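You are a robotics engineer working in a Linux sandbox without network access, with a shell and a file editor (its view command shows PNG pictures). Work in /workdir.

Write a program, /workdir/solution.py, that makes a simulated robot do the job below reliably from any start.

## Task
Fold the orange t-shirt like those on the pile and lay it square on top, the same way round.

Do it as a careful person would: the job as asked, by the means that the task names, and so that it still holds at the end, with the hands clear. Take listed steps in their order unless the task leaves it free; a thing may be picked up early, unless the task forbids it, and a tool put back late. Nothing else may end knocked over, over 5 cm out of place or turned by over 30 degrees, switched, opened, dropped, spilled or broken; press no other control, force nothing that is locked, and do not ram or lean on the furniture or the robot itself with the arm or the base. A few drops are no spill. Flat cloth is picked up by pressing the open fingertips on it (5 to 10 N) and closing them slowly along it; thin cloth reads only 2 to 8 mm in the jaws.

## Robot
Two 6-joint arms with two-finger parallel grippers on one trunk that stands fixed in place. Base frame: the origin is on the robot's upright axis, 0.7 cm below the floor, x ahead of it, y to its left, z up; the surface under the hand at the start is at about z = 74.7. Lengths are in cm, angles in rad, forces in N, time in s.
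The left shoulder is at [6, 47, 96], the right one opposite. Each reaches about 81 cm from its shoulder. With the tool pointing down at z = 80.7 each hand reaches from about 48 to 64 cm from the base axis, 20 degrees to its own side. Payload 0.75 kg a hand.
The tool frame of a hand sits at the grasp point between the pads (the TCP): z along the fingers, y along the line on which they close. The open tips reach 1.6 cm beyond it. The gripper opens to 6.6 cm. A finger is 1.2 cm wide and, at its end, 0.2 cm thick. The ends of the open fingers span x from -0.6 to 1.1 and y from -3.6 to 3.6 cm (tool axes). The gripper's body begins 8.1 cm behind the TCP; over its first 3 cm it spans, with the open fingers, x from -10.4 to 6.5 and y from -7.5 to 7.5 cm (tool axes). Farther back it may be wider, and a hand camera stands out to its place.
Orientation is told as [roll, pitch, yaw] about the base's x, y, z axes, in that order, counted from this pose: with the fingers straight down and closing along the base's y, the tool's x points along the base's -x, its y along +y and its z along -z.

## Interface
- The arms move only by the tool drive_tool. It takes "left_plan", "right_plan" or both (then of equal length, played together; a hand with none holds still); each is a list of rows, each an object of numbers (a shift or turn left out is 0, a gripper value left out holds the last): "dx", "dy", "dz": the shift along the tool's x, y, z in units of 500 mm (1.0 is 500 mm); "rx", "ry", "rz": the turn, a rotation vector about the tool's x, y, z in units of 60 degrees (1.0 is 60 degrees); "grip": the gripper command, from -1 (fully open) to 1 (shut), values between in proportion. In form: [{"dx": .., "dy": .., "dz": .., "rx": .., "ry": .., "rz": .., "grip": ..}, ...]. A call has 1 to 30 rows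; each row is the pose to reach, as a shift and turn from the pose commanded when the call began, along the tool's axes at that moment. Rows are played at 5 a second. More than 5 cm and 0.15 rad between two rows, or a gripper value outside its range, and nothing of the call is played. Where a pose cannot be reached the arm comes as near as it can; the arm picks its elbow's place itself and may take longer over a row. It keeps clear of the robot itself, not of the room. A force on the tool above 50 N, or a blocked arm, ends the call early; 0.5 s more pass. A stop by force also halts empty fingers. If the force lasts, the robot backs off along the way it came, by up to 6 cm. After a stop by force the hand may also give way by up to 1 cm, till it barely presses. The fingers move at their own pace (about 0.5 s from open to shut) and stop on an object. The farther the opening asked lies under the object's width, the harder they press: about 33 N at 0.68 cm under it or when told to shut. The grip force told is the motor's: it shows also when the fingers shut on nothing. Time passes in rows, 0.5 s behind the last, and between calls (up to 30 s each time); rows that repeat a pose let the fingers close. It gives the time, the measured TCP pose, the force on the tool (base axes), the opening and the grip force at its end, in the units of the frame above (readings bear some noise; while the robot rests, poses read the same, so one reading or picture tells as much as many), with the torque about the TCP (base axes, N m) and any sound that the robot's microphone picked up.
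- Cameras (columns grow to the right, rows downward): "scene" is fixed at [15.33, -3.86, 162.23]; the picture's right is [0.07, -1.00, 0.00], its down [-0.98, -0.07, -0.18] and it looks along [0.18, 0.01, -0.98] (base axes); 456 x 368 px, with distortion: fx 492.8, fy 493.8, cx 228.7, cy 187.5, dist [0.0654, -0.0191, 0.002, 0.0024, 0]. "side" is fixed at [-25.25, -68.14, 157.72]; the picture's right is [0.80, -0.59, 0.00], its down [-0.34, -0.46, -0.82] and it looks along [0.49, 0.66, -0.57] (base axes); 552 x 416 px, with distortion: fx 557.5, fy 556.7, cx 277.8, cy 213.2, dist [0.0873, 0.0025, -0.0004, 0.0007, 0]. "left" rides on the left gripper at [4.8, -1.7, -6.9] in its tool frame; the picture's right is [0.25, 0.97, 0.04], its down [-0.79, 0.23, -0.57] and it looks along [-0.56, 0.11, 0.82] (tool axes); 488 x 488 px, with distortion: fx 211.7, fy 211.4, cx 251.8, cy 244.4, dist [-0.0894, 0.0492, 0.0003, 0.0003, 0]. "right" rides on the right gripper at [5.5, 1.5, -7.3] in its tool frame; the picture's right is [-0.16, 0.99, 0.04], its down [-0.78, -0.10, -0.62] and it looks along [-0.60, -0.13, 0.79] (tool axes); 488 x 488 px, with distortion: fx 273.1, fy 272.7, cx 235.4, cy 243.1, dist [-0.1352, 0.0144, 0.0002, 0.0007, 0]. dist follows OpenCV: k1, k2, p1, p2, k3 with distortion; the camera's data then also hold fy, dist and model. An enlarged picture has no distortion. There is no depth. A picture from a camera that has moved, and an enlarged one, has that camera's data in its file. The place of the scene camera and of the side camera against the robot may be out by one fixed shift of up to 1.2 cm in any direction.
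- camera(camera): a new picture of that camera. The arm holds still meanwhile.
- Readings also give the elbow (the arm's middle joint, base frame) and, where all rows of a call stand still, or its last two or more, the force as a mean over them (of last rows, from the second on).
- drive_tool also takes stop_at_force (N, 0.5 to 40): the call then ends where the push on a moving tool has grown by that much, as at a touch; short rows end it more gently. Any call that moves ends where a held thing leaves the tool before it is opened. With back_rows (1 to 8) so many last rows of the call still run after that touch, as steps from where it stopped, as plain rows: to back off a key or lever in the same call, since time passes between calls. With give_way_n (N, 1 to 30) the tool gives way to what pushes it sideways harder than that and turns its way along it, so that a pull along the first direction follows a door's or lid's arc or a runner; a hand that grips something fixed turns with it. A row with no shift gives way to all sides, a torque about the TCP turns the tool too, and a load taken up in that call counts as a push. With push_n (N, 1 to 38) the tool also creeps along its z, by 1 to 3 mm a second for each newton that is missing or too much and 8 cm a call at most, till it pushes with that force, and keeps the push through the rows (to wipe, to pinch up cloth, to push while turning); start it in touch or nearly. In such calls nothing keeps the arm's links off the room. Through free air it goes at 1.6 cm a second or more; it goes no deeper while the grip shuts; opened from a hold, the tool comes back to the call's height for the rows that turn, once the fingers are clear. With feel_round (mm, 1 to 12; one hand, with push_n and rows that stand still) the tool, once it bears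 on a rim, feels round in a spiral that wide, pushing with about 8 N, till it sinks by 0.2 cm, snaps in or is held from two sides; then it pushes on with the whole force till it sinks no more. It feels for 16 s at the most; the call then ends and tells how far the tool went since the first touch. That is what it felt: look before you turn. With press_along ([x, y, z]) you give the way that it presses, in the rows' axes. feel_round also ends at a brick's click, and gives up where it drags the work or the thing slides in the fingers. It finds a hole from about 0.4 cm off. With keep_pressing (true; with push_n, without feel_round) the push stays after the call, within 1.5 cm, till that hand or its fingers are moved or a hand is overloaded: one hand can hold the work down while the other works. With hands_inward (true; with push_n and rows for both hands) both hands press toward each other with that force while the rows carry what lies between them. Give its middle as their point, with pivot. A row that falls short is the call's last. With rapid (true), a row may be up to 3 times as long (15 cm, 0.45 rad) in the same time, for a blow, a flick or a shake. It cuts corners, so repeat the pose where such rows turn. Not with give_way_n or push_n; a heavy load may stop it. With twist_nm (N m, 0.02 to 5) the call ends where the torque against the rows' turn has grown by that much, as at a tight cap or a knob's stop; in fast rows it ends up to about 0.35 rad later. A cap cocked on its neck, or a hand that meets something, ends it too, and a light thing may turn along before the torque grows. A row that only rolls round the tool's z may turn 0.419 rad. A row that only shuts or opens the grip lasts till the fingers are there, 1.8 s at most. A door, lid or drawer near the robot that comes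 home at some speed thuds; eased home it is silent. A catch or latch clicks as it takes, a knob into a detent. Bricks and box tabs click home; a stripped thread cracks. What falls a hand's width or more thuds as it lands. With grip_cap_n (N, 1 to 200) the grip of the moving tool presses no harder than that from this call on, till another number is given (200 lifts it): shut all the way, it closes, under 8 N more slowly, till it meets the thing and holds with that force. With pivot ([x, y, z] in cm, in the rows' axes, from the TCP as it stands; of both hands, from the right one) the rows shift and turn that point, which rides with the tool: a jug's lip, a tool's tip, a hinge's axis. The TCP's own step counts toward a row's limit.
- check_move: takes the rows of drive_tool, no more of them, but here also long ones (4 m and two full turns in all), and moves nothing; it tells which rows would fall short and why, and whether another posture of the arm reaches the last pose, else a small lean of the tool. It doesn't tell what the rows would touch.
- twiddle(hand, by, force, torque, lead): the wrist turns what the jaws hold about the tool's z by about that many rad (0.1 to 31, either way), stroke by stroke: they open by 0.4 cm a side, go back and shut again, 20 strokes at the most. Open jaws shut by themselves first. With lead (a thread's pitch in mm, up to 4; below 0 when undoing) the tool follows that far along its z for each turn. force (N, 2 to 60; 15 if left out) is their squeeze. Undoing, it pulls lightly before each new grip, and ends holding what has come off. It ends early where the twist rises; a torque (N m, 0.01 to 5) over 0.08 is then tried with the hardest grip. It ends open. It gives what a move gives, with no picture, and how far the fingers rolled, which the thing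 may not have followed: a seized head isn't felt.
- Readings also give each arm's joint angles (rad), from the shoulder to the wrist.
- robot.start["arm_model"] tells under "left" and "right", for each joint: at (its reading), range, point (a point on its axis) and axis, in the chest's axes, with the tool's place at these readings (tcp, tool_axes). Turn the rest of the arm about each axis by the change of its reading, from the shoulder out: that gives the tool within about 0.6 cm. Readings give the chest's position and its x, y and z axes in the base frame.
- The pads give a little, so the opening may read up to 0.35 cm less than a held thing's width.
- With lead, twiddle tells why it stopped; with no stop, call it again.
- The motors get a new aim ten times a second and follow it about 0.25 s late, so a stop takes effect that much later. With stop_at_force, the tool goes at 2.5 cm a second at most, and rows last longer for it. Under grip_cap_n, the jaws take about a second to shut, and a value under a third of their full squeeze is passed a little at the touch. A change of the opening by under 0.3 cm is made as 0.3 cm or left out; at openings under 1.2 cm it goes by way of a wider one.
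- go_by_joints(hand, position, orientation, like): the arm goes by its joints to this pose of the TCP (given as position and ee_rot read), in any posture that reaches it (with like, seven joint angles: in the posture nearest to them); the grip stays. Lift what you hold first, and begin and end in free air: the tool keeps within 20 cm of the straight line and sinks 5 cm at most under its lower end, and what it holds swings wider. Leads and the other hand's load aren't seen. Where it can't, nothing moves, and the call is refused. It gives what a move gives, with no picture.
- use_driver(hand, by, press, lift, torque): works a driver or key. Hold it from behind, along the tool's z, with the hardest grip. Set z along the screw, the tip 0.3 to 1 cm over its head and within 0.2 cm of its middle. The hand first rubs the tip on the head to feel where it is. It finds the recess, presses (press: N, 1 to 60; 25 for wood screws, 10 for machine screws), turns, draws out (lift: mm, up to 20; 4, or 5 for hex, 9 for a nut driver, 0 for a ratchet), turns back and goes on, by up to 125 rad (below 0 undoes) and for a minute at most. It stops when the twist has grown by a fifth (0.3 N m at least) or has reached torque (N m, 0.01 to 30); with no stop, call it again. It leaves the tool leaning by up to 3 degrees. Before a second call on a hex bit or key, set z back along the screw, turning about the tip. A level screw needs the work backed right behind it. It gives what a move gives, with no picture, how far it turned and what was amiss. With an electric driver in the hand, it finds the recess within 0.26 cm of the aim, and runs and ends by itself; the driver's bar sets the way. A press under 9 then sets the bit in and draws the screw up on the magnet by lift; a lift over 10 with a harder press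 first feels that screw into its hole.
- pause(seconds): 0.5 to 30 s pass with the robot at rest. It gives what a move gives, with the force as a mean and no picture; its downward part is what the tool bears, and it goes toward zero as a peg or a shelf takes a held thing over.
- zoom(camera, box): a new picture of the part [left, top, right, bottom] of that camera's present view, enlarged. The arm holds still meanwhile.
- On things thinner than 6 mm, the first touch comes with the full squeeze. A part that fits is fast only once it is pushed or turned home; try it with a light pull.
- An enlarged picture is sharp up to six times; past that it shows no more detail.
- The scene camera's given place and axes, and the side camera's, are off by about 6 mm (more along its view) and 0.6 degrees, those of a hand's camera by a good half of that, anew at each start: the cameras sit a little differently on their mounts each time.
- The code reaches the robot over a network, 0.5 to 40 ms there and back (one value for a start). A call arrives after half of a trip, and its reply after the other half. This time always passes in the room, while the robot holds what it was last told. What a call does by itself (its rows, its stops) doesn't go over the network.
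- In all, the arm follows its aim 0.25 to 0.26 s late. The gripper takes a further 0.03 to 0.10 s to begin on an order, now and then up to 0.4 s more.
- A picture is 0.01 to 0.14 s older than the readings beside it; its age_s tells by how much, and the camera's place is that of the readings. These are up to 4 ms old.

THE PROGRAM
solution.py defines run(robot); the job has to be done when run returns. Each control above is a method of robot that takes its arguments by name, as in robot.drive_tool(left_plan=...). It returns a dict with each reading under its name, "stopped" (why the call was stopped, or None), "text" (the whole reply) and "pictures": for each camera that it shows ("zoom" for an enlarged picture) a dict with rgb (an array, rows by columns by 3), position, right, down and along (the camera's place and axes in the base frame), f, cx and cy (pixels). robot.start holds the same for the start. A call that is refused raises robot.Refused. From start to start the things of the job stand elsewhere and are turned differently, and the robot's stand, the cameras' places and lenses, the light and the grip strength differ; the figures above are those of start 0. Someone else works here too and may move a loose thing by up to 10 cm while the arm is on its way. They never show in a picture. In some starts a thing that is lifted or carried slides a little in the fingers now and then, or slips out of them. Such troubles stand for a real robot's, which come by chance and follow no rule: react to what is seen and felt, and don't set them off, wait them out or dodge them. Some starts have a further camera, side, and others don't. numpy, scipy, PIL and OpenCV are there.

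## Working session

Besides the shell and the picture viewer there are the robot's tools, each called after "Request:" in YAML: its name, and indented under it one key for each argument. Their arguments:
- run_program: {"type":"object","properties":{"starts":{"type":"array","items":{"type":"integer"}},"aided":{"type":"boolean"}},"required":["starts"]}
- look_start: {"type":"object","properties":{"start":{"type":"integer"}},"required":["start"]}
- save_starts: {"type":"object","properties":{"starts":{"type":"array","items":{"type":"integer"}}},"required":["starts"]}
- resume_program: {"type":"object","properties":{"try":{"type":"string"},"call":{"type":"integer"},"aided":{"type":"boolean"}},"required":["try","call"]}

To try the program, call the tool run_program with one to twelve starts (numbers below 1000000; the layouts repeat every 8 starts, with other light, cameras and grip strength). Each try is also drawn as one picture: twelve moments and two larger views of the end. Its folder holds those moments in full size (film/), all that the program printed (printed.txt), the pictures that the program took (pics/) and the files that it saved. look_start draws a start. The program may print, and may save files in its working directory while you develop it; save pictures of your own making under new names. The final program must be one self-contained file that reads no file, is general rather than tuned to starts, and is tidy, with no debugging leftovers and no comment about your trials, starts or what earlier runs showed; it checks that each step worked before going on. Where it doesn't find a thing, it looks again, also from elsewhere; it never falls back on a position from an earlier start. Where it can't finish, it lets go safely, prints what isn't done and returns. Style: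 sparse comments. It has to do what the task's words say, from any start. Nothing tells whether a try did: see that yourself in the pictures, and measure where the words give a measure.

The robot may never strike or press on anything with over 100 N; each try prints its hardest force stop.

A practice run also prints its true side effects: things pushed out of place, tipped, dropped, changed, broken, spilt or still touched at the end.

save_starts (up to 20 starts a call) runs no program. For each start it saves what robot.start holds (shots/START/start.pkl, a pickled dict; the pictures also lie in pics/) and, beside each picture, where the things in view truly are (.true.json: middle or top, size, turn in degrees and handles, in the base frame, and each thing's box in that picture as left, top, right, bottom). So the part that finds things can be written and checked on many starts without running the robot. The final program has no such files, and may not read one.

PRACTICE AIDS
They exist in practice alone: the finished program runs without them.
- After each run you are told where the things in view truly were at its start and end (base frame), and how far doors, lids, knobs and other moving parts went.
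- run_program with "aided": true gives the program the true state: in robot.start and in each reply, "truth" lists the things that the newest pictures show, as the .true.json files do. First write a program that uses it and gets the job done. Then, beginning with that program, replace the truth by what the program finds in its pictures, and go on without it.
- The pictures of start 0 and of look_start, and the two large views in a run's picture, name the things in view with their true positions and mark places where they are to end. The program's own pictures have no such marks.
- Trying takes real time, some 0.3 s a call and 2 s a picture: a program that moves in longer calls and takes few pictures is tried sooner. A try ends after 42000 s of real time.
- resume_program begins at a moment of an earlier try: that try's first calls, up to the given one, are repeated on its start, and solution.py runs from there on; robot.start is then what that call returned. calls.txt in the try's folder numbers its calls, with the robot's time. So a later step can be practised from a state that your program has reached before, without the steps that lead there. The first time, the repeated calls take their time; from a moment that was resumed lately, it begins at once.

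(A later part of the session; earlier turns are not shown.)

```bash
cd /workdir/dev; cat vision.py scene.py shirt.py
```

```text
SCALE = 5
X_MAX, X_MIN, Y_MAX, Y_MIN = 88, 12, 64, -72
GRID = np.stack(np.meshgrid(X_MAX - np.arange((X_MAX - X_MIN) * SCALE) / SCALE,
                            Y_MAX - np.arange((Y_MAX - Y_MIN) * SCALE) / SCALE, indexing='ij'), -1).astype('f4')


def to_world(pixels):
    return np.array([X_MAX, Y_MAX]) - np.asarray(pixels, float)[..., ::-1] / SCALE


def to_pixels(xy):
    return ((np.array([X_MAX, Y_MAX]) - np.asarray(xy, float)) * SCALE)[..., ::-1]


def sample(image, xy):
    p = to_pixels(xy)
    return ndimage.map_coordinates(image, [np.atleast_1d(p[..., 1]), np.atleast_1d(p[..., 0])], order=1, mode='nearest')


def disc(radius):
    size = 2 * int(round(radius * SCALE)) + 1
    return cv2.getStructuringElement(cv2.MORPH_ELLIPSE, (size, size))


def morph(mask, operation, radius):
    return cv2.morphologyEx(mask.astype('u1'), operation, disc(radius)) > 0


def blur(image, cm):
    return cv2.GaussianBlur(image.astype('f4'), (0, 0), cm * SCALE)


def polygon(points):
    image = np.zeros(GRID.shape[:2], 'u1')
    cv2.fillPoly(image, [np.round(to_pixels(points) * 16).astype('i4')], 1, shift=4)
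    return image > 0


def blobs(mask, least):
    labels, count = ndimage.label(mask)
    sizes = np.bincount(labels.ravel(), minlength=count + 1)
    return [labels == i for i in np.argsort(-sizes) if i and sizes[i] >= least * SCALE ** 2]


def area(mask):
    return mask.sum() / SCALE ** 2


def outline(mask):
    contour = max(cv2.findContours(mask.astype('u1'), cv2.RETR_EXTERNAL, cv2.CHAIN_APPROX_NONE)[0], key=len)
    return to_world(contour[:, 0])


class View:
    """Enlarged pictures from one camera place, with the correction of that place."""

    def __init__(self, tiles, tool=None):
        self.tiles, self.tool = tiles, tool
        self.origin = np.array(tiles[0]['position'], float)
        self.pivot = self.origin if tool is None else tool[0]
        self.spread = np.repeat([.012, .9] if tool is None else [.07, .4], 3)
        self.error = np.zeros(6)

    def place(self, error=None):
        error = self.error if error is None else error
        spin = turn(error[:3])
        return self.pivot + spin @ (self.origin - self.pivot) + error[3:], spin

    def ground(self, rays, z, error=None):
        centre, spin = self.place(error)
        rays = rays @ spin.T
        return centre[:2] + rays[:, :2] * (z - centre[2]) / rays[:, 2:]

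    def rays(self, xy, z, error=None):
        centre, spin = self.place(error)
        return (np.column_stack([xy, np.full(len(xy), z)]) - centre) @ spin

    def flat(self, z):
        """The picture laid onto the level z, and where it shows that level."""
        rays = self.rays(GRID.reshape(-1, 2), z).astype('f4')
        free = np.ones(len(rays), bool)
        if self.tool is not None:
            pos, rot = self.tool
            fingers = np.cross(rot[:, 1], pos + rot @ [1.5, 0, TIP + .2] - self.origin)
            free = rays @ fingers * (rot[:, 0] @ fingers) > 0
        total, weight = np.zeros((*GRID.shape[:2], 3), 'f4'), np.zeros(GRID.shape[:2], 'f4')
        for tile in self.tiles:
            depth = np.maximum(rays @ np.float32(tile['along']), 1e-3)
            u = (rays @ np.float32(tile['right']) / depth * tile['f'] + tile['cx']).reshape(weight.shape).astype('f4')
            v = (rays @ np.float32(tile['down']) / depth * tile['f'] + tile['cy']).reshape(weight.shape).astype('f4')
            rows, columns = tile['rgb'].shape[:2]
            inside = np.clip(np.minimum(np.minimum(u, columns - 1 - u), np.minimum(v, rows - 1 - v)) - 1, 0, 30)
            rgb = cv2.remap(cv2.GaussianBlur(tile['rgb'], (0, 0), .6), u, v, cv2.INTER_LINEAR).astype('f4')
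            inside *= free.reshape(weight.shape) & (rgb.max(2) > 2)
            shared = (inside > 0) & (weight > 0)
            if shared.sum() > 200:
                rgb *= total[shared].sum(0) / (rgb[shared] * weight[shared, None]).sum(0)
            total += rgb * inside[..., None]
            weight += inside
        return total / np.maximum(weight, 1e-6)[..., None], weight > 0

    def find_grain(self, z):
        rgb, seen = self.flat(z)
        seen = seen & (rgb.max(2) > 40)
        red = chroma(rgb)[..., 0]
        bare = morph(seen & (abs(red - np.median(red[seen])) < .17), cv2.MORPH_ERODE, .8)

        def mean(image, cm):
            return blur(image * bare, cm) / (blur(bare, cm) + 1e-4)
        grey = np.log(rgb.mean(2) + 4)
        grain = (mean(grey, .16) - mean(grey, .8)) * bare
        self.grain, self.bare, self.rgb = grain / np.sqrt(mean(grain ** 2, 2.4) + 1e-5), bare, rgb

    def classify(self, z, table):
        """Which parts of the level z show cloth, the print's green, or bare table."""
        self.rgb, seen = self.flat(z)
        self.seen = seen = morph(seen, cv2.MORPH_ERODE, .4)
        tint, light = chroma(self.rgb), self.rgb.max(2)
        sample = seen & table & (light > 40)
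        if area(sample) < 50:
            self.cloth = self.green = self.print = self.clear = sample & False
            return
        wood = sample & (tint[..., 0] < np.percentile(tint[sample, 0], 25) + .12)
        self.green = seen & (tint[..., 0] < min(np.median(tint[wood, 0]) - .17, .02)) & (tint[..., 1] > .2) & (light > 40)
        tint -= np.median(tint[wood], 0)
        red = sample & (tint[..., 0] > .25)
        orange = np.median(tint[red], 0) if area(red) > 30 else np.array([.4, .4])
        weights = orange * [1, .25]
        share = tint @ (weights / (weights @ orange))
        cloth = morph(seen & (share > .55) & (tint[..., 0] > .12), cv2.MORPH_OPEN, .2)
        self.green = morph(morph(self.green, cv2.MORPH_CLOSE, .6), cv2.MORPH_OPEN, .4) & morph(cloth, cv2.MORPH_DILATE, 5)
        self.cloth = ndimage.binary_fill_holes(morph(cloth | self.green, cv2.MORPH_CLOSE, .3))
        self.print = morph(self.cloth & ~cloth, cv2.MORPH_OPEN, 1)
        self.clear = seen & ~self.cloth & (abs(share) < .55) & (light > .35 * np.median(light[wood]))

    def features(self):
        image = np.clip(128 + 45 * self.grain, 0, 255).astype('u1')
        points, looks = cv2.SIFT_create(contrastThreshold=.02, edgeThreshold=30).detectAndCompute(image, self.bare.astype('u1'))
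        return to_world(np.reshape([p.pt for p in points], (-1, 2)) - .25), looks


def match_features(a, b):
    """Rough pairs of table points, found however far the views are off."""
    (spots_a, looks_a), (spots_b, looks_b) = a, b
    if min(len(spots_a), len(spots_b)) < 10:
        return np.zeros((0, 2, 2))
    pairs = np.reshape([(spots_a[m.queryIdx], spots_b[m.trainIdx]) for m, n in cv2.BFMatcher().knnMatch(looks_a, looks_b, k=2)
                        if m.distance < .85 * n.distance], (-1, 2, 2))
    pairs = pairs[np.linalg.norm(pairs[:, 0] - pairs[:, 1], axis=1) < 16]
    if len(pairs) < 12:
        return pairs[:0]
    good = cv2.findHomography(pairs[:, 0], pairs[:, 1], cv2.RANSAC, .45)[1]
    return pairs[good[:, 0] > 0] if good is not None and good.sum() >= 12 else pairs[:0]


def match_patches(a, b, reach):
    """Exact pairs of table points in two views that agree to within reach."""
    h, w, r = 12, 20, int(reach * SCALE)
    shared = cv2.blur((a.bare & b.bare).astype('f4'), (2 * w + 1, 2 * h + 1))
    pairs = []
    for row in range(h + r, shared.shape[0] - h - r, 16):
        for column in range(w + r, shared.shape[1] - w - r, 24):
            if shared[row, column] < .9:
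                continue
            score = cv2.matchTemplate(b.grain[row - h - r:row + h + r + 1, column - w - r:column + w + r + 1],
                                      a.grain[row - h:row + h + 1, column - w:column + w + 1], cv2.TM_CCOEFF_NORMED)
            _, best, _, (u, v) = cv2.minMaxLoc(score)
            if best < .65 or not (0 < u < 2 * r and 0 < v < 2 * r):
                continue
            n = score[v - 1:v + 2, u - 1:u + 2]
            mixed = (n[2, 2] + n[0, 0] - n[0, 2] - n[2, 0]) / 4
            bend = np.array([[n[1, 0] + n[1, 2] - 2 * best, mixed], [mixed, n[0, 1] + n[2, 1] - 2 * best]])
            if np.linalg.det(bend) > 1e-5:
                fine = np.linalg.solve(bend, [(n[1, 0] - n[1, 2]) / 2, (n[0, 1] - n[2, 1]) / 2])
                pairs.append(to_world([[column, row], np.array([column + u - r, row + v - r]) + fine]))
    return np.reshape(pairs, (-1, 2, 2))


def adjust(free, links, z, z_spread, noise):
    """Correct the free views' places and the table's height so that paired points coincide."""
    links = [(a, b, a.rays(pairs[:, 0], z), b.rays(pairs[:, 1], z)) for a, b, pairs in links if len(pairs) >= 3]
    if not links:
        return z

    def residuals(x):
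        errors = {v: x[6 * i:6 * i + 6] for i, v in enumerate(free)}
        gaps = []
        for a, b, rays_a, rays_b in links:
            rays = b.rays(a.ground(rays_a, x[-1], errors.get(a)), x[-1], errors.get(b))
            gaps.append((rays * rays_b[:, 2:] / rays[:, 2:] - rays_b)[:, :2])
        gaps = np.concatenate(gaps) / [noise, 3 * noise]
        gaps /= np.sqrt(1 + soft * np.sum(gaps ** 2, axis=1, keepdims=True) ** power)
        return np.concatenate([gaps.ravel(), *[errors[v] / v.spread for v in free], [(x[-1] - z) / z_spread]])
    x = np.concatenate([*[v.error for v in free], [z]])
    for soft, power in ((1, .5), (.25, .9)):
        x = least_squares(residuals, x, x_scale='jac', max_nfev=20, ftol=1e-4).x
    for i, v in enumerate(free):
        v.error = x[6 * i:6 * i + 6]
    return x[-1]


def register(free, known, z, z_spread, rough=True):
    """Bring views into line with each other and with known ones; gives the table's height and the matched points."""
    couples = [(a, b) for i, a in enumerate(free) for b in known + free[:i]]
    for view in free:
        view.find_grain(z)
    if rough:
        found = {view: view.features() for view in known + free}
        adjust(free, [(a, b, match_features(found[a], found[b])) for a, b in couples], z, z_spread, .2)
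    for reach, noise in ((2.5, .1), (1.2, .05)):
        for view in free:
            view.find_grain(z)
        links = [(a, b, match_patches(a, b, reach)) for a, b in couples]
        z = adjust(free, links, z, z_spread, noise)
    for view in free:
        view.find_grain(z)
    return z, links
PRINT_OFFSET = 3.6


def chroma(rgb):
    logs = np.log(blur(rgb, .15) + 4)
    return logs[..., :2] - logs[..., 1:]


def frame(angle):
    return np.array([[np.cos(angle), np.sin(angle)], [-np.sin(angle), np.cos(angle)]])


def middle(mask):
    return GRID[mask].mean(0).astype(float)


def hull(points):
    return cv2.convexHull(np.float32(points))[:, 0].astype(float)


def depth_inside(corners, points):
    """How far points lie inside a convex polygon (negative: outside)."""
    edges = np.roll(corners, -1, 0) - corners
    normals = edges[:, ::-1] * [-1, 1] / np.linalg.norm(edges, axis=1, keepdims=True)
    normals *= np.sign(np.sum(normals * (corners.mean(0) - corners), axis=1, keepdims=True))
    return (np.asarray(points) @ normals.T - np.sum(normals * corners, axis=1)).min(-1)


def find_table(views, spots):
    """Corners of the table: its grain is alike in all views only as far as its top goes."""
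    agree, weight = np.zeros((2, *GRID.shape[:2]), 'f4')
    for i, a in enumerate(views):
        for b in views[:i]:
            agree += a.grain * b.grain
            weight += (a.grain ** 2 + b.grain ** 2) / 2 * (a.bare & b.bare)
    inner = polygon(hull(spots))
    slopes = np.concatenate([np.stack(np.gradient(v.grain), -1)[inner & v.bare] for v in views])
    axes = frame(wrap(heading(np.linalg.eigh(slopes.T @ slopes)[1][:, 1]), np.pi / 2))
    local, held = GRID @ axes.T, spots @ axes.T
    low, high = np.percentile(held, [8, 92], axis=0)
    steps = sum(np.linalg.norm(np.gradient(blur(np.log(v.rgb + 4), .3), axis=(0, 1)), axis=(0, 3)) * morph(v.rgb.max(2) > 0, cv2.MORPH_ERODE, 1.2)
                for v in views)
    limits = np.zeros((2, 2))
    for k in (0, 1):
        band = (local[..., 1 - k] > low[1 - k]) & (local[..., 1 - k] < high[1 - k])
        for j, (sign, begin) in enumerate(((-1, low[k]), (1, high[k]))):
            bins = np.floor(2 * sign * (local[..., k] - begin)).astype(int) + 8
            use = band & (bins >= 0)
            a, w, step = (np.convolve(np.bincount(bins[use], v[use], 400), np.ones(3), 'same') for v in (agree, weight, steps))
            end = 8 + np.argmax(((a < .3 * w) | (w < 20))[8:])
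            limits[j, k] = begin + sign * (end - 15.5 + np.argmax(step[end - 8:end + 8])) / 2
    return np.array([[limits[i, 0], limits[j, 1]] for i, j in ((0, 0), (1, 0), (1, 1), (0, 1))]) @ axes


class Block:
    """A stack of folded cloth as an upright box; angle is the heading of its collar end."""

    def __init__(self, centre, angle, length, width, height):
        self.centre, self.angle = np.array(centre, float), angle
        self.length, self.width, self.height = length, width, height
        self.axes = frame(angle)

    def corners(self, margin=0):
        half = np.array([self.length, self.width]) / 2 + margin
        return self.centre + np.array([[1, 1], [-1, 1], [-1, -1], [1, -1]]) * half @ self.axes

    def shadow(self, view, z, margin=0):
        """The part of the table that the block hides from a view."""
        eye, corners = view.place()[0], self.corners(margin)
        return hull([*corners, *(eye[:2] + (corners - eye[:2]) * (eye[2] - z) / (eye[2] - z - self.height - margin))])


def rim(view, mask):
    """Points where mask borders on bare table in a view."""
    edge = morph(mask, cv2.MORPH_DILATE, .2) & ~mask
    return GRID[edge & view.clear][::2].astype(float)


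def fit_block(views, z, guess, spread, reach=3.5):
    """The block whose outline suits all views best, and the share of the outline that lies on it."""
    start = np.array([*guess.centre, guess.angle, guess.length, guess.width, guess.height])
    x = start
    for reach, noise in ((reach, 1.), (2., .3)):
        rims = []
        for view in views:
            points = rim(view, view.cloth)
            points = points[depth_inside(Block(x[:2], *x[2:]).shadow(view, z), points) > -reach]
            rims.append(points[depth_inside(hull([*points, x[:2]]), points) < 3 * noise] if len(points) > 10 else points)

        def gaps(x):
            block = Block(x[:2], *x[2:])
            return np.concatenate([depth_inside(block.shadow(v, z), points) + .1 for v, points in zip(views, rims)])

        def residuals(x):
            g = gaps(x) / noise
            return np.concatenate([.3 * g / (1 + g ** 2) ** .4, (x - start) / spread])
        x = least_squares(residuals, x, diff_step=1e-3, x_scale=[1, 1, .1, 1, 1, 1], max_nfev=25).x
    g = gaps(x)
    return Block(x[:2], *x[2:]), np.sum(abs(g) < .7) / (len(g) + 20)


def limes(view, z, height):
    """Middles and radii of the whole, round green prints that a view shows, taken to lie at height."""
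    eye, found = view.place()[0], []
    shrink = (eye[2] - z - height) / (eye[2] - z)
    for blob in blobs(view.print, 35):
        centre, radius = cv2.minEnclosingCircle(np.float32(outline(blob)))
        if area(blob) > .72 * np.pi * radius ** 2 and view.cloth[morph(blob, cv2.MORPH_DILATE, .4)].all():
            found.append((eye[:2] + (middle(blob) - eye[:2]) * shrink, np.sqrt(area(blob) / np.pi) * shrink))
    return found


def find_block(views, z, like, near=None):
    """A folded shirt of about the size `like`, found by its print; None if no view shows one."""
    inside = np.any([v.cloth for v in views], 0) & ~np.any([v.clear for v in views], 0)
    spots, best = [], (None, .4)
    for lime, radius in (found for view in views for found in limes(view, z, like.height)):
        if any(distance(lime, s) < 3 for s in spots) or (near is not None and distance(lime, near) > 18):
            continue
        spots.append(lime)

        def placed(angle):
            return Block(lime + PRINT_OFFSET * frame(angle)[0], angle, like.length, like.width, like.height)

        def cover(block):
            return 2 * inside[polygon(block.corners())].mean() - inside[polygon(block.corners(2))].mean()
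        block = fit_block(views, z, max(map(placed, np.arange(0, 2 * np.pi, .1)), key=cover), [5, 5, .5, 2, 2, 1])[0]
        angle = block.angle + np.pi / 2 * np.round(wrap(heading(block.centre - lime) - block.angle) / (np.pi / 2))
        guess = Block(block.centre, wrap(angle), like.length, like.width, like.height)
        block, quality = fit_block(views, z, guess, [5, 5, .5, 1, 1, .5])
        block.lime = lime
        if quality > best[1]:
            best = block, quality
    return best[0]


class Sight:
    """What one round of views shows of the shirt."""

    def __init__(self, views, z, table, pile):
        self.views = views
        free = [v.seen & ~polygon(pile.shadow(v, z, .8)) for v in views]
        cloth = np.any([v.cloth & f for v, f in zip(views, free)], 0) & ~np.any([v.clear for v in views], 0)
        parts = [b for b in blobs(morph(morph(cloth, cv2.MORPH_CLOSE, .4), cv2.MORPH_OPEN, .3), 15) if area(b & table) > 15]
        self.mask = ndimage.binary_fill_holes(parts[0]) if parts else cloth & False
        self.green = np.any([v.green & f for v, f in zip(views, free)], 0) & self.mask
        self.area = area(self.mask)
        self.depth = blur(ndimage.distance_transform_edt(self.mask) - ndimage.distance_transform_edt(~self.mask), .3) / SCALE

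    def inward(self, xy, radius=3):
        """Direction into the cloth at a point of its outline, and the share of the surroundings that it fills."""
        around = distance(GRID, xy) < radius
        return unit(middle(around & self.mask) - xy), self.mask[around].mean()

    def tips(self):
        """Corners of the outline, the sharpest first."""
        points = outline(self.mask)
        filled = sample(cv2.filter2D(self.mask.astype('f4'), -1, disc(3) / disc(3).sum()), points)
        peaks = np.flatnonzero(filled <= ndimage.minimum_filter1d(filled, 6 * SCALE, mode='wrap'))
        return points[peaks[np.argsort(filled[peaks])]]
# Half of the flat shirt: along (from the neck towards the collar's side) and across.
NAPE, NECK, SHOULDER, CUFF, UNDERCUFF, ARMPIT, HEM, HEM_MIDDLE = HALF = np.array(
    [[-1.5, 0], [0, 5.3], [-4.8, 14.7], [-14, 26.3], [-21, 21], [-19.8, 17], [-46.6, 16.5], [-46.6, 0]])


class Pose:
    """Where the shirt lies: its neck, and the heading from the hem to the neck."""

    def __init__(self, x, y, angle):
        self.origin, self.angle, self.axes = np.array([x, y]), angle, frame(angle)

    def world(self, points):
        return self.origin + np.asarray(points) @ self.axes

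    def local(self, points):
        return (np.asarray(points) - self.origin) @ self.axes.T


def along(corners, side=1):
    """Points one centimetre apart on a run of the half outline, each with its outward normal."""
    rows = []
    for a, b in zip(corners, corners[1:]):
        count = max(1, int(round(distance(a, b))))
        rows += [[a + (b - a) * (i + .5) / count, unit(b - a)[::-1] * [1, -1]] for i in range(count)]
    return np.array(rows) * [1, side]


def misfit(sight, pose, marks):
    """Distance of each mark from the outline, the more where the outline faces another way."""
    points, normals = pose.world(marks[:, 0]), marks[:, 1] @ pose.axes
    facing = (sample(sight.depth, points - normals) - sample(sight.depth, points + normals)) / 2
    return np.hypot(sample(sight.depth, points), 2 * (1 - facing))


def refine(sight, pose, marks):
    x = [*pose.origin, pose.angle]
    for noise in (2, .8):
        x = least_squares(lambda x: sample(sight.depth, Pose(*x).world(marks[:, 0])), x, loss='cauchy', f_scale=noise,
                          x_scale=[1, 1, .04], diff_step=1e-3, max_nfev=30).x
    return Pose(*x)
```

```bash
cd /workdir/dev; cat job.py
```

```text
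STATIONS = ((34, 21, 119, -.035), (37.5, 20, 120, .15), (41, 19, 120, .34))
FOLDED = Block((0, 0), 0, 21.5, 19.5, 5.6)
HANG = 55
THIN = .12


class Failed(Exception):
    pass


class Job:
    def __init__(self, robot):
        self.robot, self.rig = robot, Rig(robot)
        self.hands = self.left, self.right = self.rig.hands
        self.z = None
        self.count = 0  #D

    def tiles(self, camera):
        rows, columns = self.robot.start['pictures'][camera]['rgb'].shape[:2]
        w, h = columns // 2 + 6, rows // 2 + 6
        boxes = [[u, v, u + w, v + h] for v in ((0, rows - h) if camera == 'scene' else (0,)) for u in (0, columns - w)]
        replies = [self.robot.zoom(camera=camera, box=box) for box in boxes]
        self.truth.update({(t['name'], round(t['top_z']) if 'folded' in t['name'] else 0): t for r in replies for t in r.get('truth') or []})  #D
        return [reply['pictures']['zoom'] for reply in replies]

    def park(self, hands):
        self.rig.move({h: [(at(h.pos, max(h.pos[2], 100)), None), ((30, 45 * h.side, 112), DOWN, OPEN)] for h in hands})
        for hand in hands:
            self.rig.settle(hand)

    def shoot(self, hands):
        self.truth = {}  #D
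        self.park(hands)
        views = {'scene': View(self.tiles('scene'))}
        for i, (x, y, z, tilt) in enumerate(STATIONS):
            self.rig.move({h: [((x, y * h.side, z), upright(0, tilt))] for h in hands}, rest=1)
            for hand in hands:
                views[hand.name, i] = View(self.tiles(hand.name), (hand.seen_pos, hand.seen_rot))
        return views

    def survey(self):
        """Line the cameras up, find the table by sight and touch, and find the pile."""
        self.known = self.shoot(self.hands)
        views = list(self.known.values())
        z, links = register(views, [], 74.7, 2)
        spots = np.concatenate([pairs[:, 0] for _, _, pairs in links])
        self.table = find_table(views, spots)
        self.top = polygon(self.table)
        for view in views:
            view.classify(z, self.top)
        self.z = self.touch(views, z)
        log('table z %.2f stereo %.2f' % (self.z, z), self.table.round(0).tolist())  #D
        self.rig.floor = self.z - .6
        register(views, [], self.z, .1, rough=False)
        self.pile = None
        return self.interpret(views, 'survey')

    def touch(self, views, z):
        room = ndimage.distance_transform_edt(self.top & ~np.any([v.cloth for v in views], 0)) / SCALE
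        hand = self.left
        spot = GRID.reshape(-1, 2)[np.argmax(np.minimum(room, 10) - .3 * abs(distance(GRID, hand.shoulder[:2]) - 46) - 9 * (GRID[..., 0] < 32))]
        self.rig.move({hand: [(at(spot, z + 20), DOWN), (at(spot, z + TIP + 4), DOWN)]})
        for _ in range(4):
            self.rig.move({hand: [(at(spot, z + TIP - 5), DOWN)]}, step=.5, stop_at_force=6)
            height = hand.seen_pos[2]
            self.rig.move({hand: [(hand.pos - .4 * UP, DOWN)]})
            if hand.seen_pos[2] > height - .25:
                self.rig.move({hand: [(at(spot, z + 20), DOWN)]})
                return height - TIP
        raise Failed('the table was not felt')

    def look(self, tag, hands=None):
        views = self.shoot(hands or self.hands)
        for key, view in views.items():
            view.error = self.known[key].error
        return self.interpret(list(views.values()), tag)

    def interpret(self, views, tag):
        for view in views:
            view.classify(self.z, self.top)
        pile = find_block(views, self.z, FOLDED, self.pile and self.pile.centre)
        if pile and (not self.pile or distance(pile.lime, self.pile.lime) > 1):
            self.pile = pile
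            log('pile', pile.centre, round(np.degrees(pile.angle)), np.array([pile.length, pile.width, pile.height]))  #D
        if not self.pile:
            raise Failed('the pile was not found')
        sight = Sight(views, self.z, self.top, self.pile)
        self.dump(sight, tag)  #D
        return sight

    def dump(self, sight, tag):  #D
        self.count += 1; V = sight.views  #D
        self.tee = self.truth.get(('orange t-shirt', 0)); t = self.tee or {}  #D
        log('LOOK', self.count, tag, 'area %.0f' % sight.area, t.get('own_corners'), t.get('neck'), t.get('lies_open'), 'real %.0f' % (time.time() - T0))  #D
        pack = [([{k: (cv2.imencode('.jpg', v, [cv2.IMWRITE_JPEG_QUALITY, 96])[1] if k == 'rgb' else v) for k, v in tile.items()} for tile in v.tiles], v.tool, v.error) for v in V]  #D
        pickle.dump(dict(views=pack, z=self.z, table=self.table, pile=self.pile.__dict__, truth=list(self.truth.values()), mask=np.packbits(sight.mask)), open('look%02d_%s.pkl' % (self.count, tag), 'wb'))  #D
        W = [v.seen * (1 / (1 + (distance(GRID, v.origin[:2]) / (v.origin[2] - self.z) * 3) ** 2)) ** 4 * (v.rgb.max(2) > 40) for v in V]  #D
        im = (sum(v.rgb * w[..., None] for v, w in zip(V, W)) / np.maximum(sum(W), 1e-12)[..., None]).clip(0, 255).astype('u1')  #D
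        cv2.imwrite('look%02d_%s.jpg' % (self.count, tag), im[..., ::-1])  #D

    def snap(self, tag, camera, point, size):  #D
        c = self.robot.camera(camera=camera)['pictures'][camera]; d = np.asarray(point) - c['position']; w = d @ c['along']  #D
        u, v, r = c['cx'] + c['f'] * (d @ c['right']) / w, c['cy'] + c['f'] * (d @ c['down']) / w, min(c['f'] * size / 2 / abs(w), 180)  #D
        u, v = np.clip(u, r, c['rgb'].shape[1] - r), np.clip(v, r, c['rgb'].shape[0] - r)  #D
        im = self.robot.zoom(camera=camera, box=[int(u - r), int(v - r), int(u + r), int(v + r)])['pictures']['zoom']['rgb']  #D
        self.count += 1; cv2.imwrite('snap%02d_%s.jpg' % (self.count, tag), (im if camera in ('scene', 'side') else im[::-1, ::-1])[..., ::-1])  #D

    def near_edge(self, y):
        a, b = self.table[0], self.table[3]
        return a[0] + (y - a[1]) * (b[0] - a[0]) / (b[1] - a[1])

    def left_edge(self, x):
        a, b = self.table[3], self.table[2]
        return a[1] + (x - a[0]) * (b[1] - a[1]) / (b[0] - a[0])

    def hover(self, goals, gap, height):
        """goals: for each hand (xy, heading to close along). Sets the fingertips just over those spots."""
        spots = {h: at(xy, self.z + height) for h, (xy, _) in goals.items()}
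        rots = {h: h.pinching(spots[h], closing) for h, (_, closing) in goals.items()}
        log('hover', [(h.name, spots[h], round(np.degrees(goals[h][1])), None if rots[h] is None else np.degrees(Rot.from_matrix(rots[h] @ DOWN.T).as_euler('xyz')).round()) for h in goals])  #D
        if any(rot is None for rot in rots.values()):
            return False
        above = {h: spots[h] - (TIP + .9) * rots[h][:, 2] for h in goals}
        self.rig.move({h: [(above[h] + 14 * UP, rots[h], opening(gap)), (above[h] + 2.8 * UP, rots[h])] for h in goals}, rest=1)
        self.rig.steer({h: (above[h], rots[h]) for h in goals})
        return True

    def push(self, strokes, force):
        """strokes: for each hand rows of (shift, grip), played while the fingertips press down."""
        before = {h: h.seen_pos for h in strokes}
        self.rig.play({h: [(h.pos + shift, h.rot, grip) for shift, grip in rows] for h, rows in strokes.items()}, push_n=force)
        for hand, rows in strokes.items():
            hand.pos = hand.pos + hand.rot[:, 2] * ((hand.seen_pos - before[hand] - rows[-1][0]) @ hand.rot[:, 2] + .2)
            hand.adrift = True

    def pinch(self, goals, gap=JAWS, height=0, draw=0):
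        """Pinch cloth, drawing the hands towards their headings meanwhile; True if every hand holds some."""
        if not self.hover(goals, gap, height):
            return False
        ways = {h: h.rot[:, 1] * np.sign(h.rot[:2, 1] @ frame(closing)[0]) for h, (_, closing) in goals.items()}
        shares = [0, *np.linspace(0, 1, 7), 1]
        self.push({h: [(t * draw * ways[h], opening((1 - t) * gap)) for t in shares] for h in goals}, 6)
        return all(h.gap > THIN for h in goals)

    def let_go(self, hands, gap=4):
        self.rig.move({h: [(None, None, opening(gap)), (None, None), (h.pos + 10 * UP, None)] for h in hands})

    def grip_at(self, sight, tip, depth=2):
        inward = sight.inward(tip)[0]
        return tip + depth * inward, heading(inward)

    def trail(self, sight, tip, keep):
        """Lift the shirt by one tip and lower it so that its lowest tip comes to lie free on the table."""
        hand = self.left
        if not self.pinch({hand: self.grip_at(sight, tip)}):
            return False
        y = np.clip(self.pile.corners()[:, 1].max() + 14, -3, 8)
        x = max(self.near_edge(y) + 16, 40)
        rot = upright(hand.outward((x, y)))
        route = [(hand.pos + 22 * UP, upright(hand.yaw)), ((x, y, self.z + HANG + 6), rot), (None, None), ((x, y, self.z + HANG - 1), rot),
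                 ((x, y + 26, self.z + HANG - 25), rot)]
        if not keep:
            route.append(((x, y + 38, self.z + 9), rot))
        return self.rig.move({hand: route}) and hand.gap > THIN

    def trailing_tip(self, sight):
        points = outline(sight.mask)
        far = points[np.argmax(distance(points, self.hold_xy))]
        tips = sight.tips()
        return tips[np.argmin(distance(tips, far))] if distance(tips, far).min() < 2 else far

    def pair(self, centre, span, height, angle=0):
        """Poses of both hands, span apart on a line across the heading angle."""
        across = frame(angle)[1]
        return {h: (at(centre + h.side * span / 2 * across, self.z + height), upright(h.turned + angle)) for h in self.hands}

    def carry(self, *stages, **options):
        return self.rig.move({h: [stage[h] for stage in stages] for h in stages[0]}, **options)

    def take_pair(self):
        """Note how the hands are turned against the line between them."""
        angle = heading(self.left.pos - self.right.pos) - np.pi / 2
        for hand in self.hands:
            hand.turned = np.clip(wrap(hand.yaw - angle) + hand.side * .6, -1.1, 1.1) - hand.side * .6

    def tauten(self, centre, span, height, most):
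        while True:
            self.carry(self.pair(centre, span, height))
            reached = distance(self.left.seen_pos, self.right.seen_pos)
            log('span %.1f reached %.1f' % (span, reached))  #D
            if span - reached > 2.6 or span >= most:
                return reached - 1
            span = min(span + 3.5, most)

    def spread(self, sight, tip):
        """Hold the shirt by two tips that lie far apart and lay it down taut."""
        if not self.trail(sight, tip, True):
            return False
        self.hold_xy = self.left.pos[:2]
        sight = self.look('trail', [self.right])
        if not self.pinch({self.right: self.grip_at(sight, self.trailing_tip(sight), 1.7)}):
            return False
        self.take_pair()
        y = min(max(self.pile.corners()[:, 1].max() + 31, 10), self.left_edge(32) - 29)
        near = max(self.near_edge(y - 25), self.near_edge(y + 25), 23) + 6
        centre = np.array([near + 26, y])
        self.carry({self.left: (None, None), self.right: (self.right.pos + 14 * UP, None)}, self.pair(centre, 38, 36))
        span = self.tauten(centre, 41.5, 36, 56)
        self.carry(self.pair(centre + [4, 0], span, 33), self.pair(np.array([near + 7, y]), span, 8), self.pair(np.array([near, y]), span, 3.4))
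        return True
```

```bash
cd /workdir/dev; cat fold.py shim.py exp1.py exp2.py exp3.py
```

```text
class Folder(Job):
    def edge(self, sight, start, way, most=32):
        """The last point of the cloth on a ray that starts inside it."""
        points = start + np.outer(np.arange(0, most, .2), way)
        return points[np.argmax(sample(sight.depth, points) < 0)]

    def fingertips(self, hand):
        return hand.seen_pos + TIP * hand.seen_rot[:, 2]

    def swing(self, targets, height):
        """Carry the pinched edges over to the targets, on paths that neither drag nor crumple the cloth."""
        starts = {h: self.fingertips(h)[:2] for h in targets}
        rots = {h: h.reaching(at(xy, self.z + height + TIP), upright(h.yaw)) for h, xy in targets.items()}

        def pose(hand, share):
            rise = .9 * min(share, 1 - share) * distance(starts[hand], targets[hand])
            return at(starts[hand] + share * (targets[hand] - starts[hand]), self.z + height + rise) - TIP * rots[hand][:, 2], rots[hand]
        self.rig.steer({h: pose(h, .5) for h in targets}, step=2)
        self.peek('top')  #D
        self.rig.steer({h: pose(h, 1) for h in targets}, rounds=3, step=2)
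        self.peek('down')  #D

    def slide(self, sight, moves, force=4):
        """moves: for each hand the spot to press on and the spot to slide it to."""
        if not self.hover({h: (a, heading(b - a) + np.pi / 2) for h, (a, b) in moves.items()}, JAWS, .5):
            return False
        count = int(max(distance(a, b) for a, b in moves.values()) / 1.2) + 2
        self.push({h: [(at(t * (b - a), 0), OPEN) for t in (0, *np.linspace(0, 1, count), 1)] for h, (a, b) in moves.items()}, force)
        self.rig.move({h: [(at(h.seen_pos, h.pos[2]), None), (at(h.seen_pos, h.pos[2] + 10), None)] for h in moves})

    def fold_side(self, sight, pose, side):
        out = side * pose.axes[1]
        cuff = max((self.edge(sight, pose.world([a, 0]), out) for a in np.arange(-17, -12)), key=lambda p: p @ out)
        cuff = cuff - max(0, 24.2 - cuff[0]) * out
        hem = self.edge(sight, pose.world([-35, 13 * side]), -pose.axes[0])
        corner = self.edge(sight, hem + 2 * pose.axes[0] - 3 * out, out)
        if not self.pinch({h: (p - 1.6 * out, heading(-out)) for h, p in zip(self.hands, (cuff, corner))}, gap=4.6, draw=2.3):
            return False
        targets = {}
        for hand, point, line in zip(self.hands, (cuff, corner), (9.5, 8.8)):
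            a, c = pose.local(point - 3.9 * out)
            targets[hand] = pose.world([a, side * (2 * line + .6) - c])
            log('fold', hand.name, pose.local(point), pose.local(self.fingertips(hand)[:2]), pose.local(targets[hand]))  #D
        self.swing(targets, 1.2)
        self.rig.move({h: [(None, None, opening(2.5))] for h in self.hands})
        self.peek('open')  #D
        self.rig.move({h: [(h.pos - at(4.5 * out, 0), None)] for h in self.hands}, step=1.5)
        self.peek('wiped')  #D
        self.rig.move({h: [(h.pos + 10 * UP, None)] for h in self.hands})
        return True

    def strip(self, sight, pose):
        """Pose of the shirt once both sides are folded in."""
        for _ in range(2):
            middles = [np.mean([self.edge(sight, pose.world([a, 0]), s * pose.axes[1]) for s in (1, -1)], 0) for a in range(-40, -5)]
            slope, offset = np.polyfit(*pose.local(middles).T, 1)
            pose = Pose(*pose.world([0, offset]), pose.angle + np.arctan(slope))
            pose = Pose(*np.mean([self.edge(sight, pose.world([-9, s * NECK[1]]), pose.axes[0]) for s in (1, -1)], 0), pose.angle)
        return pose

    def pat(self, hand, spots, closing, height=0):
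        for spot in spots:
            rot = hand.pinching(at(spot, self.z + height), closing)
            low = at(spot, self.z + height + .4) - TIP * rot[:, 2]
            self.rig.move({hand: [(low + 7 * UP, rot, OPEN), (low + 2.5 * UP, rot)]}, rest=1)
            self.rig.move({hand: [(low + hand.lag, rot)]}, step=1)
            self.rig.move({hand: [(low + 8 * UP, rot)]})

    def watch(self, hand, eye, target):  #D
        d = np.subtract(target, eye); self.rig.move({hand: [(eye, upright(heading(d), np.pi / 2 + np.arcsin(unit(d)[2]) + .25), OPEN)]})  #D

    def fold_hem(self, sight, pose):
        hand, way = self.left, pose.axes[0]
        hem = self.edge(sight, pose.world([-35, 0]), -way)
        centre = np.mean([self.edge(sight, hem + 4 * way, s * pose.axes[1]) for s in (1, -1)], 0)
        hem = self.edge(sight, centre, -way)
        if not self.pinch({hand: (hem + 1.6 * way, pose.angle)}, gap=4.6, draw=2.3):
            return False
        self.swing({hand: pose.world([-1.7, 0])}, 1.8)
        self.rig.move({hand: [(None, None, opening(2.5)), (hand.pos + at(4.5 * way, 0), None)]}, step=1.5)
        self.peek('wiped')  #D
        self.rig.move({hand: [(hand.pos + 10 * UP, None)]})
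        return True
class Shim:
    def __init__(self, robot):
        self._r = robot
        self.start = {'chest position': [0, 0, 96], **robot.start}
        self.start['arm_model'] = {n: {'point': [None, [6, 47 * s, 0]]} for n, s in (('left', 1), ('right', -1))}
        self.start['pictures'] = {k: {'rgb': np.zeros(s)} for k, s in (('scene', (368, 456)), ('left', (488, 488)), ('right', (488, 488)))}
        log('start keys', list(robot.start))
    def __getattr__(self, k): return getattr(self._r, k)


def run(robot):
    try: main(Shim(robot))
    except Exception:
        import traceback; log(traceback.format_exc()); print(traceback.format_exc()[-600:])
    pickle.dump(TRACK, open('track.pkl', 'wb')); log('real', time.time() - T0)
T0 = time.time()


def run(robot):
    job = Job(robot); L, R = job.hands; rig = job.rig
    sight = job.survey()
    def own(): return np.array(job.tee['own_corners'])
    def snap(xy, r=3.5):
        tips = sight.tips(); d = distance(tips, xy)
        if d.min() < r: return tips[np.argmin(d)]
        pts = outline(sight.mask); return pts[np.argmin(distance(pts, xy))]
    def best_tip(): return next(t for t in sight.tips() if L.spare(t) > 0)
    def drag(tip):
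        job.trail(sight, tip, False); job.hold_xy = L.pos[:2]; job.let_go([L], 6.6)
        return job.look('drag')
    sight = drag(best_tip())
    state = 'crumpled'
    for it in range(4):
        P = own(); C = P[:, :2]
        up = np.cross(np.append(C[2] - C[1], 0), np.append(C[3] - C[2], 0))[2] > 0
        pairs = [(h, s) for h, s in ((1, 2), (0, 3)) if L.spare(C[s]) > -3 and R.spare(C[h]) > -3 and distance(C[h], C[s]) > 29 and distance(snap(C[h]), C[h]) < 5 and distance(snap(C[s]), C[s]) < 6]
        log('STATE', it, job.tee['lies_open'], pairs, up)
        if job.tee['lies_open'] > .5 and pairs:
            h, s = pairs[0]
            if job.tee['lies_open'] > .9 and not up: state = 'flat'; break
            if not job.pinch({L: job.grip_at(sight, snap(C[s])), R: job.grip_at(sight, snap(C[h]))}):
                job.let_go(job.hands); sight = job.look('miss'); continue
            job.take_pair()
            mid = (L.pos + R.pos)[:2] / 2; span0 = distance(L.pos, R.pos); ang = heading(L.pos - R.pos) - np.pi / 2
            y = min(max(job.pile.corners()[:, 1].max() + 23, 8), job.left_edge(45) - 28)
            span = 34; toward = h == 1
            log('relay', toward, y)
            near = max(job.near_edge(y - 17), job.near_edge(y + 17), 24) + 3
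            def two(xl, xr, zl, zr): return {L: (np.array([xl, y + 16.5, job.z + zl]), upright(L.turned)), R: (np.array([xr, y - 16.5, job.z + zr]), upright(R.turned))}
            if toward:
                job.carry(job.pair(mid, span0, 18, ang), two(58, 56, 52, 45), two(70, 66, 49, 42), two(70, 66, 49, 42), two(near + 10, near + 16, 9, 7), two(near, near + 7, 3.2, 3.2))
            else:
                job.carry(job.pair(mid, span0, 18, ang), two(40, 42, 52, 45), two(24, 28, 49, 42), two(24, 28, 49, 42), two(63, 57, 9, 7), two(71, 63, 3.6, 3.6))
            job.let_go(job.hands); sight = job.look('relay')
            continue
        sleeves = [k for k in (2, 3) if L.spare(C[k]) > 0 and distance(snap(C[k]), C[k]) < 3.5 and P[k, 2] < job.z + 3]
        tip = job.trailing_tip(sight) if it == 0 else snap(C[sleeves[0]]) if sleeves else best_tip()
        if L.spare(tip) < -1: tip = best_tip()
        log('T1', tip, distance(C, tip))
        job.spread(sight, tip); job.let_go(job.hands); sight = job.look('spread')
    log('END', state, job.tee['lies_open'], time.time() - T0); print(state, job.tee['lies_open'])
def find_table(*a): return np.array([[22.0, -57.2], [81.3, -56.9], [80.8, 51.6], [21.5, 51.3]])


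def main(robot):
    job = Folder(robot); L, R = job.hands; rig = job.rig
    sight = job.survey()
    for x in (26, 24, 22, 20, 18):
        for yaw, tilt in ((-1.57, 0), (0, 0)):
            shift = L.rot.T @ (np.array([x, 28, job.z + TIP]) - L.pos) / 50; spin = Rot.from_matrix(L.rot.T @ upright(yaw, tilt)).as_rotvec() / (np.pi / 3)
            try: log('check', x, yaw, robot.check_move(left_plan=[dict(zip(('dx', 'dy', 'dz', 'rx', 'ry', 'rz'), map(float, [*shift, *spin])))])['text'][:250])
            except Exception as e: log('check', x, yaw, repr(e)[:200])
    C = np.array(job.tee['own_corners'])[:, :2]; neck = np.array(job.tee['neck'][:2])
    both = np.concatenate([along(HALF, 1), along(HALF, -1)])
    pose = refine(sight, Pose(*neck, heading(neck - C[:2].mean(0))), both)
    def show(): log('pose', pose.origin, np.degrees(pose.angle))
    show()
    def peek(tag):
        for h in job.hands: job.snap(tag + '_' + h.name[0], h.name, job.fingertips(h), 16)
    job.peek = peek
    if not job.fold_side(sight, pose, 1): job.let_go(job.hands)
    sight = job.look('near'); pose = refine(sight, pose, along(HALF, -1)); show()
    goal = Pose(38, pose.origin[1] + 1, np.radians(88))
    job.slide(sight, {h: (pose.world(p), goal.world(p)) for h, p in ((L, [-9, 7.8]), (R, [-39, 7.3]))})
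    sight = job.look('slid'); pose = refine(sight, goal, along(HALF, -1)); show()
    if not job.fold_side(sight, pose, -1): job.let_go(job.hands)
    sight = job.look('far')
    rig.move({R: [((36, -22, 92), upright(np.radians(80), .55))]})
    job.peek = lambda tag: job.snap(tag, 'right', at(pose.world([-18, 0]), job.z + 7), 40)
    if not job.fold_hem(sight, pose): job.let_go([L])
    sight = job.look('hem')
    def packet(centre):
        b, q = fit_block(sight.views, job.z, Block(centre, pose.angle, 22, 19.5, 2), [5, 5, .5, 3, 3, 1])
        log('packet', b.centre, np.degrees(b.angle), b.length, b.width, b.height, q); return b
    b = packet(middle(sight.mask))
    spot = b.centre - (b.length / 2 - 2.5) * b.axes[0]
    job.slide(sight, {L: (spot, spot + [0, -9])})
    sight = job.look('drawn'); b = packet(middle(sight.mask))
    edge = b.centre - b.length / 2 * b.axes[0]; way = at(b.axes[0], 0)
    rig.move({L: [((56, 26, 92), upright(np.radians(-110), .3))]})
    def see(tag, size=26): job.snap(tag, 'left', job.fingertips(R) - (size - 26) / 2 * UP, size)
    rot = upright(b.angle, np.radians(58)) @ turn(UP * np.pi / 2)
    low = TIP * rot[:, 2] - 3.6 * rot[:, 1] * np.sign(rot[2, 1])
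    p = at(edge, job.z) - 2 * way - low
    rig.move({R: [(p + 22 * UP, rot, OPEN), (p + 4 * UP, rot)]})
    rig.steer({R: (p + UP, rot)})
    rig.move({R: [(R.pos - 2.5 * UP, None)]}, step=.3, stop_at_force=4)
    see('set')
    rig.move({R: [(R.pos + 5.5 * way, None)]}, step=.8)
    see('slid')
    rig.move({R: [(None, None, SHUT)]}, rest=1)
    see('shut')
    rig.move({R: [(R.pos + 8 * way + 16 * UP, None), (R.pos + 4 * way + 30 * UP, upright(b.angle, .5) @ turn(UP * np.pi / 2))]}, step=2.5)
    see('hang', 44)
    pile = job.pile; top = job.z + pile.height
    def over(a, h, tilt):
        rot = upright(pile.angle, np.radians(tilt)) @ turn(-UP * np.pi / 2)
        return at(pile.centre + a * pile.axes[0], top + h) - TIP * rot[:, 2], rot
    rig.move({R: [((50, -10, top + 27), upright(.8, .3)), over(14, 25, 40)]}, step=2.5, rest=2)
    rig.move({L: [((52, 18, 92), upright(np.radians(-85), .6))]})
    see('over', 44)
    rig.move({R: [over(14, 18, 40), over(6, 16, 45), over(-1, 11, 55)]}, step=2)
    see('half', 36)
    rig.steer({R: over(-pile.length / 2 + 3, 1.2, 68)}, rounds=3, step=1.5)
    see('laid', 36)
    rig.move({R: [(R.pos + .8 * UP, None, opening(3)), (R.pos + .8 * UP - at(7 * pile.axes[0], 0), None)]}, step=1.5)
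    see('out', 36)
    job.look('end')
def find_table(*a): return np.array([[22.0, -57.2], [81.3, -56.9], [80.8, 51.6], [21.5, 51.3]])


def main(robot):
    job = Folder(robot); L, R = job.hands; rig = job.rig
    sight = job.survey()
    pose = job.strip(sight, Pose(42, 40, 1.48)); log('pose', pose.origin, np.degrees(pose.angle))
    mid = at(pose.world([-38, 0]), job.z + 1)
    job.watch(R, (33, -32, 86), mid)
    job.snap('before', 'right', mid, 24)
    job.pat(L, [pose.world([a, 7.3]) for a in (-41, -37.7, -28, -24.7)], pose.angle)
    rig.move({L: [(L.pos + [0, 10, 10], None)]})
    job.snap('after', 'right', mid, 24)
    mid = at(pose.world([-22, 0]), job.z + 3)
    job.watch(R, (33, -24, 88), mid)
    job.peek = lambda tag: job.snap(tag, 'right', mid + 4 * UP, 34)
    if not job.fold_hem(sight, pose): job.let_go([L])
    sight = job.look('hem')
    fold = pose.local(job.edge(sight, pose.world([-12, 0]), -pose.axes[0]))[0]; log('fold at', fold, job.tee['top_z'])
    job.watch(R, (36, -10, 85), mid)
    job.snap('before', 'right', mid, 24)
    job.pat(L, [pose.world([fold + 1.5, c]) for c in (0, 4.2, -4.2)], pose.angle + np.pi / 2, .5)
    rig.move({L: [(L.pos + [0, 10, 10], None)]})
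    job.snap('after', 'right', mid, 24)
    spot = pose.world([fold + 4, 0])
    job.slide(sight, {L: (spot, spot + [0, -9])})
    sight = job.look('drawn')
    edge = job.edge(sight, middle(sight.mask), -pose.axes[0])
    sides = [job.edge(sight, edge + 4 * pose.axes[0], s * pose.axes[1]) for s in (1, -1)]
    edge = job.edge(sight, np.mean(sides, 0), -pose.axes[0]); way = at(pose.axes[0], 0); log('edge', edge, sides, job.tee['corners'], job.tee['top_z'])
    job.watch(L, (64, edge[1] + 22, 88), at(edge, job.z))
    def see(tag, size=26): job.snap(tag, 'left', job.fingertips(R) - (size - 26) / 2 * UP, size)
    rot = upright(pose.angle, np.radians(58)) @ turn(UP * np.pi / 2)
    low = TIP * rot[:, 2] - 3.6 * rot[:, 1] * np.sign(rot[2, 1])
    p = at(edge, job.z) - 2 * way - low
    rig.move({R: [(p + 22 * UP, rot, OPEN), (p + 4 * UP, rot)]})
    rig.steer({R: (p + UP, rot)})
    rig.move({R: [(R.pos - 1.0 * UP, None)]}, step=.3)
    rig.move({R: [(R.pos + 6.5 * way - .3 * UP, None)]}, step=.8)
    see('slid', 20); job.snap('slid', 'right', job.fingertips(R), 20)
    rig.move({R: [(None, None, SHUT)]}, rest=1)
    see('shut', 20); job.snap('shut', 'right', job.fingertips(R), 20)
    pile = job.pile; top = job.z + pile.height
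    rig.move({L: [((62, 40, 95), None)]})
    rig.move({R: [(R.pos + 8 * way + 16 * UP, None), (R.pos + 4 * way + 30 * UP, upright(pose.angle, .5) @ turn(UP * np.pi / 2))]}, step=2.5)
    def over(a, h, tilt):
        rot = upright(pile.angle, np.radians(tilt)) @ turn(-UP * np.pi / 2)
        return at(pile.centre + a * pile.axes[0], top + h) - TIP * rot[:, 2], rot
    rig.move({R: [((50, -10, top + 29), upright(.8, .3)), over(12, 28, 35)]}, step=2.5, rest=2)
    job.watch(L, (54, 22, 92), at(pile.centre, top + 6))
    def both(tag, size):
        job.snap(tag, 'left', at(pile.centre, top + 3 + (size - 34)), size); job.snap(tag, 'scene', at(pile.centre, top + 6), size + 4)
    both('over', 44)
    rig.move({R: [over(12, 21, 35), over(4, 20, 40), over(-3, 15, 50)]}, step=2)
    both('half', 38)
    rig.steer({R: over(-pile.length / 2 + .5, 2, 68)}, rounds=3, step=1.5)
    both('laid', 34)
    rig.move({R: [(None, None, opening(2.5)), (R.pos - at(7 * pile.axes[0], 0), None)]}, step=1.5)
    both('out', 34)
    rig.move({R: [(R.pos + 15 * UP, None)]})
    job.pat(R, [pile.centre + np.array(p) @ pile.axes for p in ((-8.5, 0), (-8.5, 4.2), (-8.5, -4.2), (0, 4.2), (0, -4.2))], pile.angle + np.pi / 2, pile.height - .5)
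    rig.move({R: [(R.pos + [-15, -10, 15], None)]})
    both('patted', 34)
    job.look('end'); log(job.tee)
```

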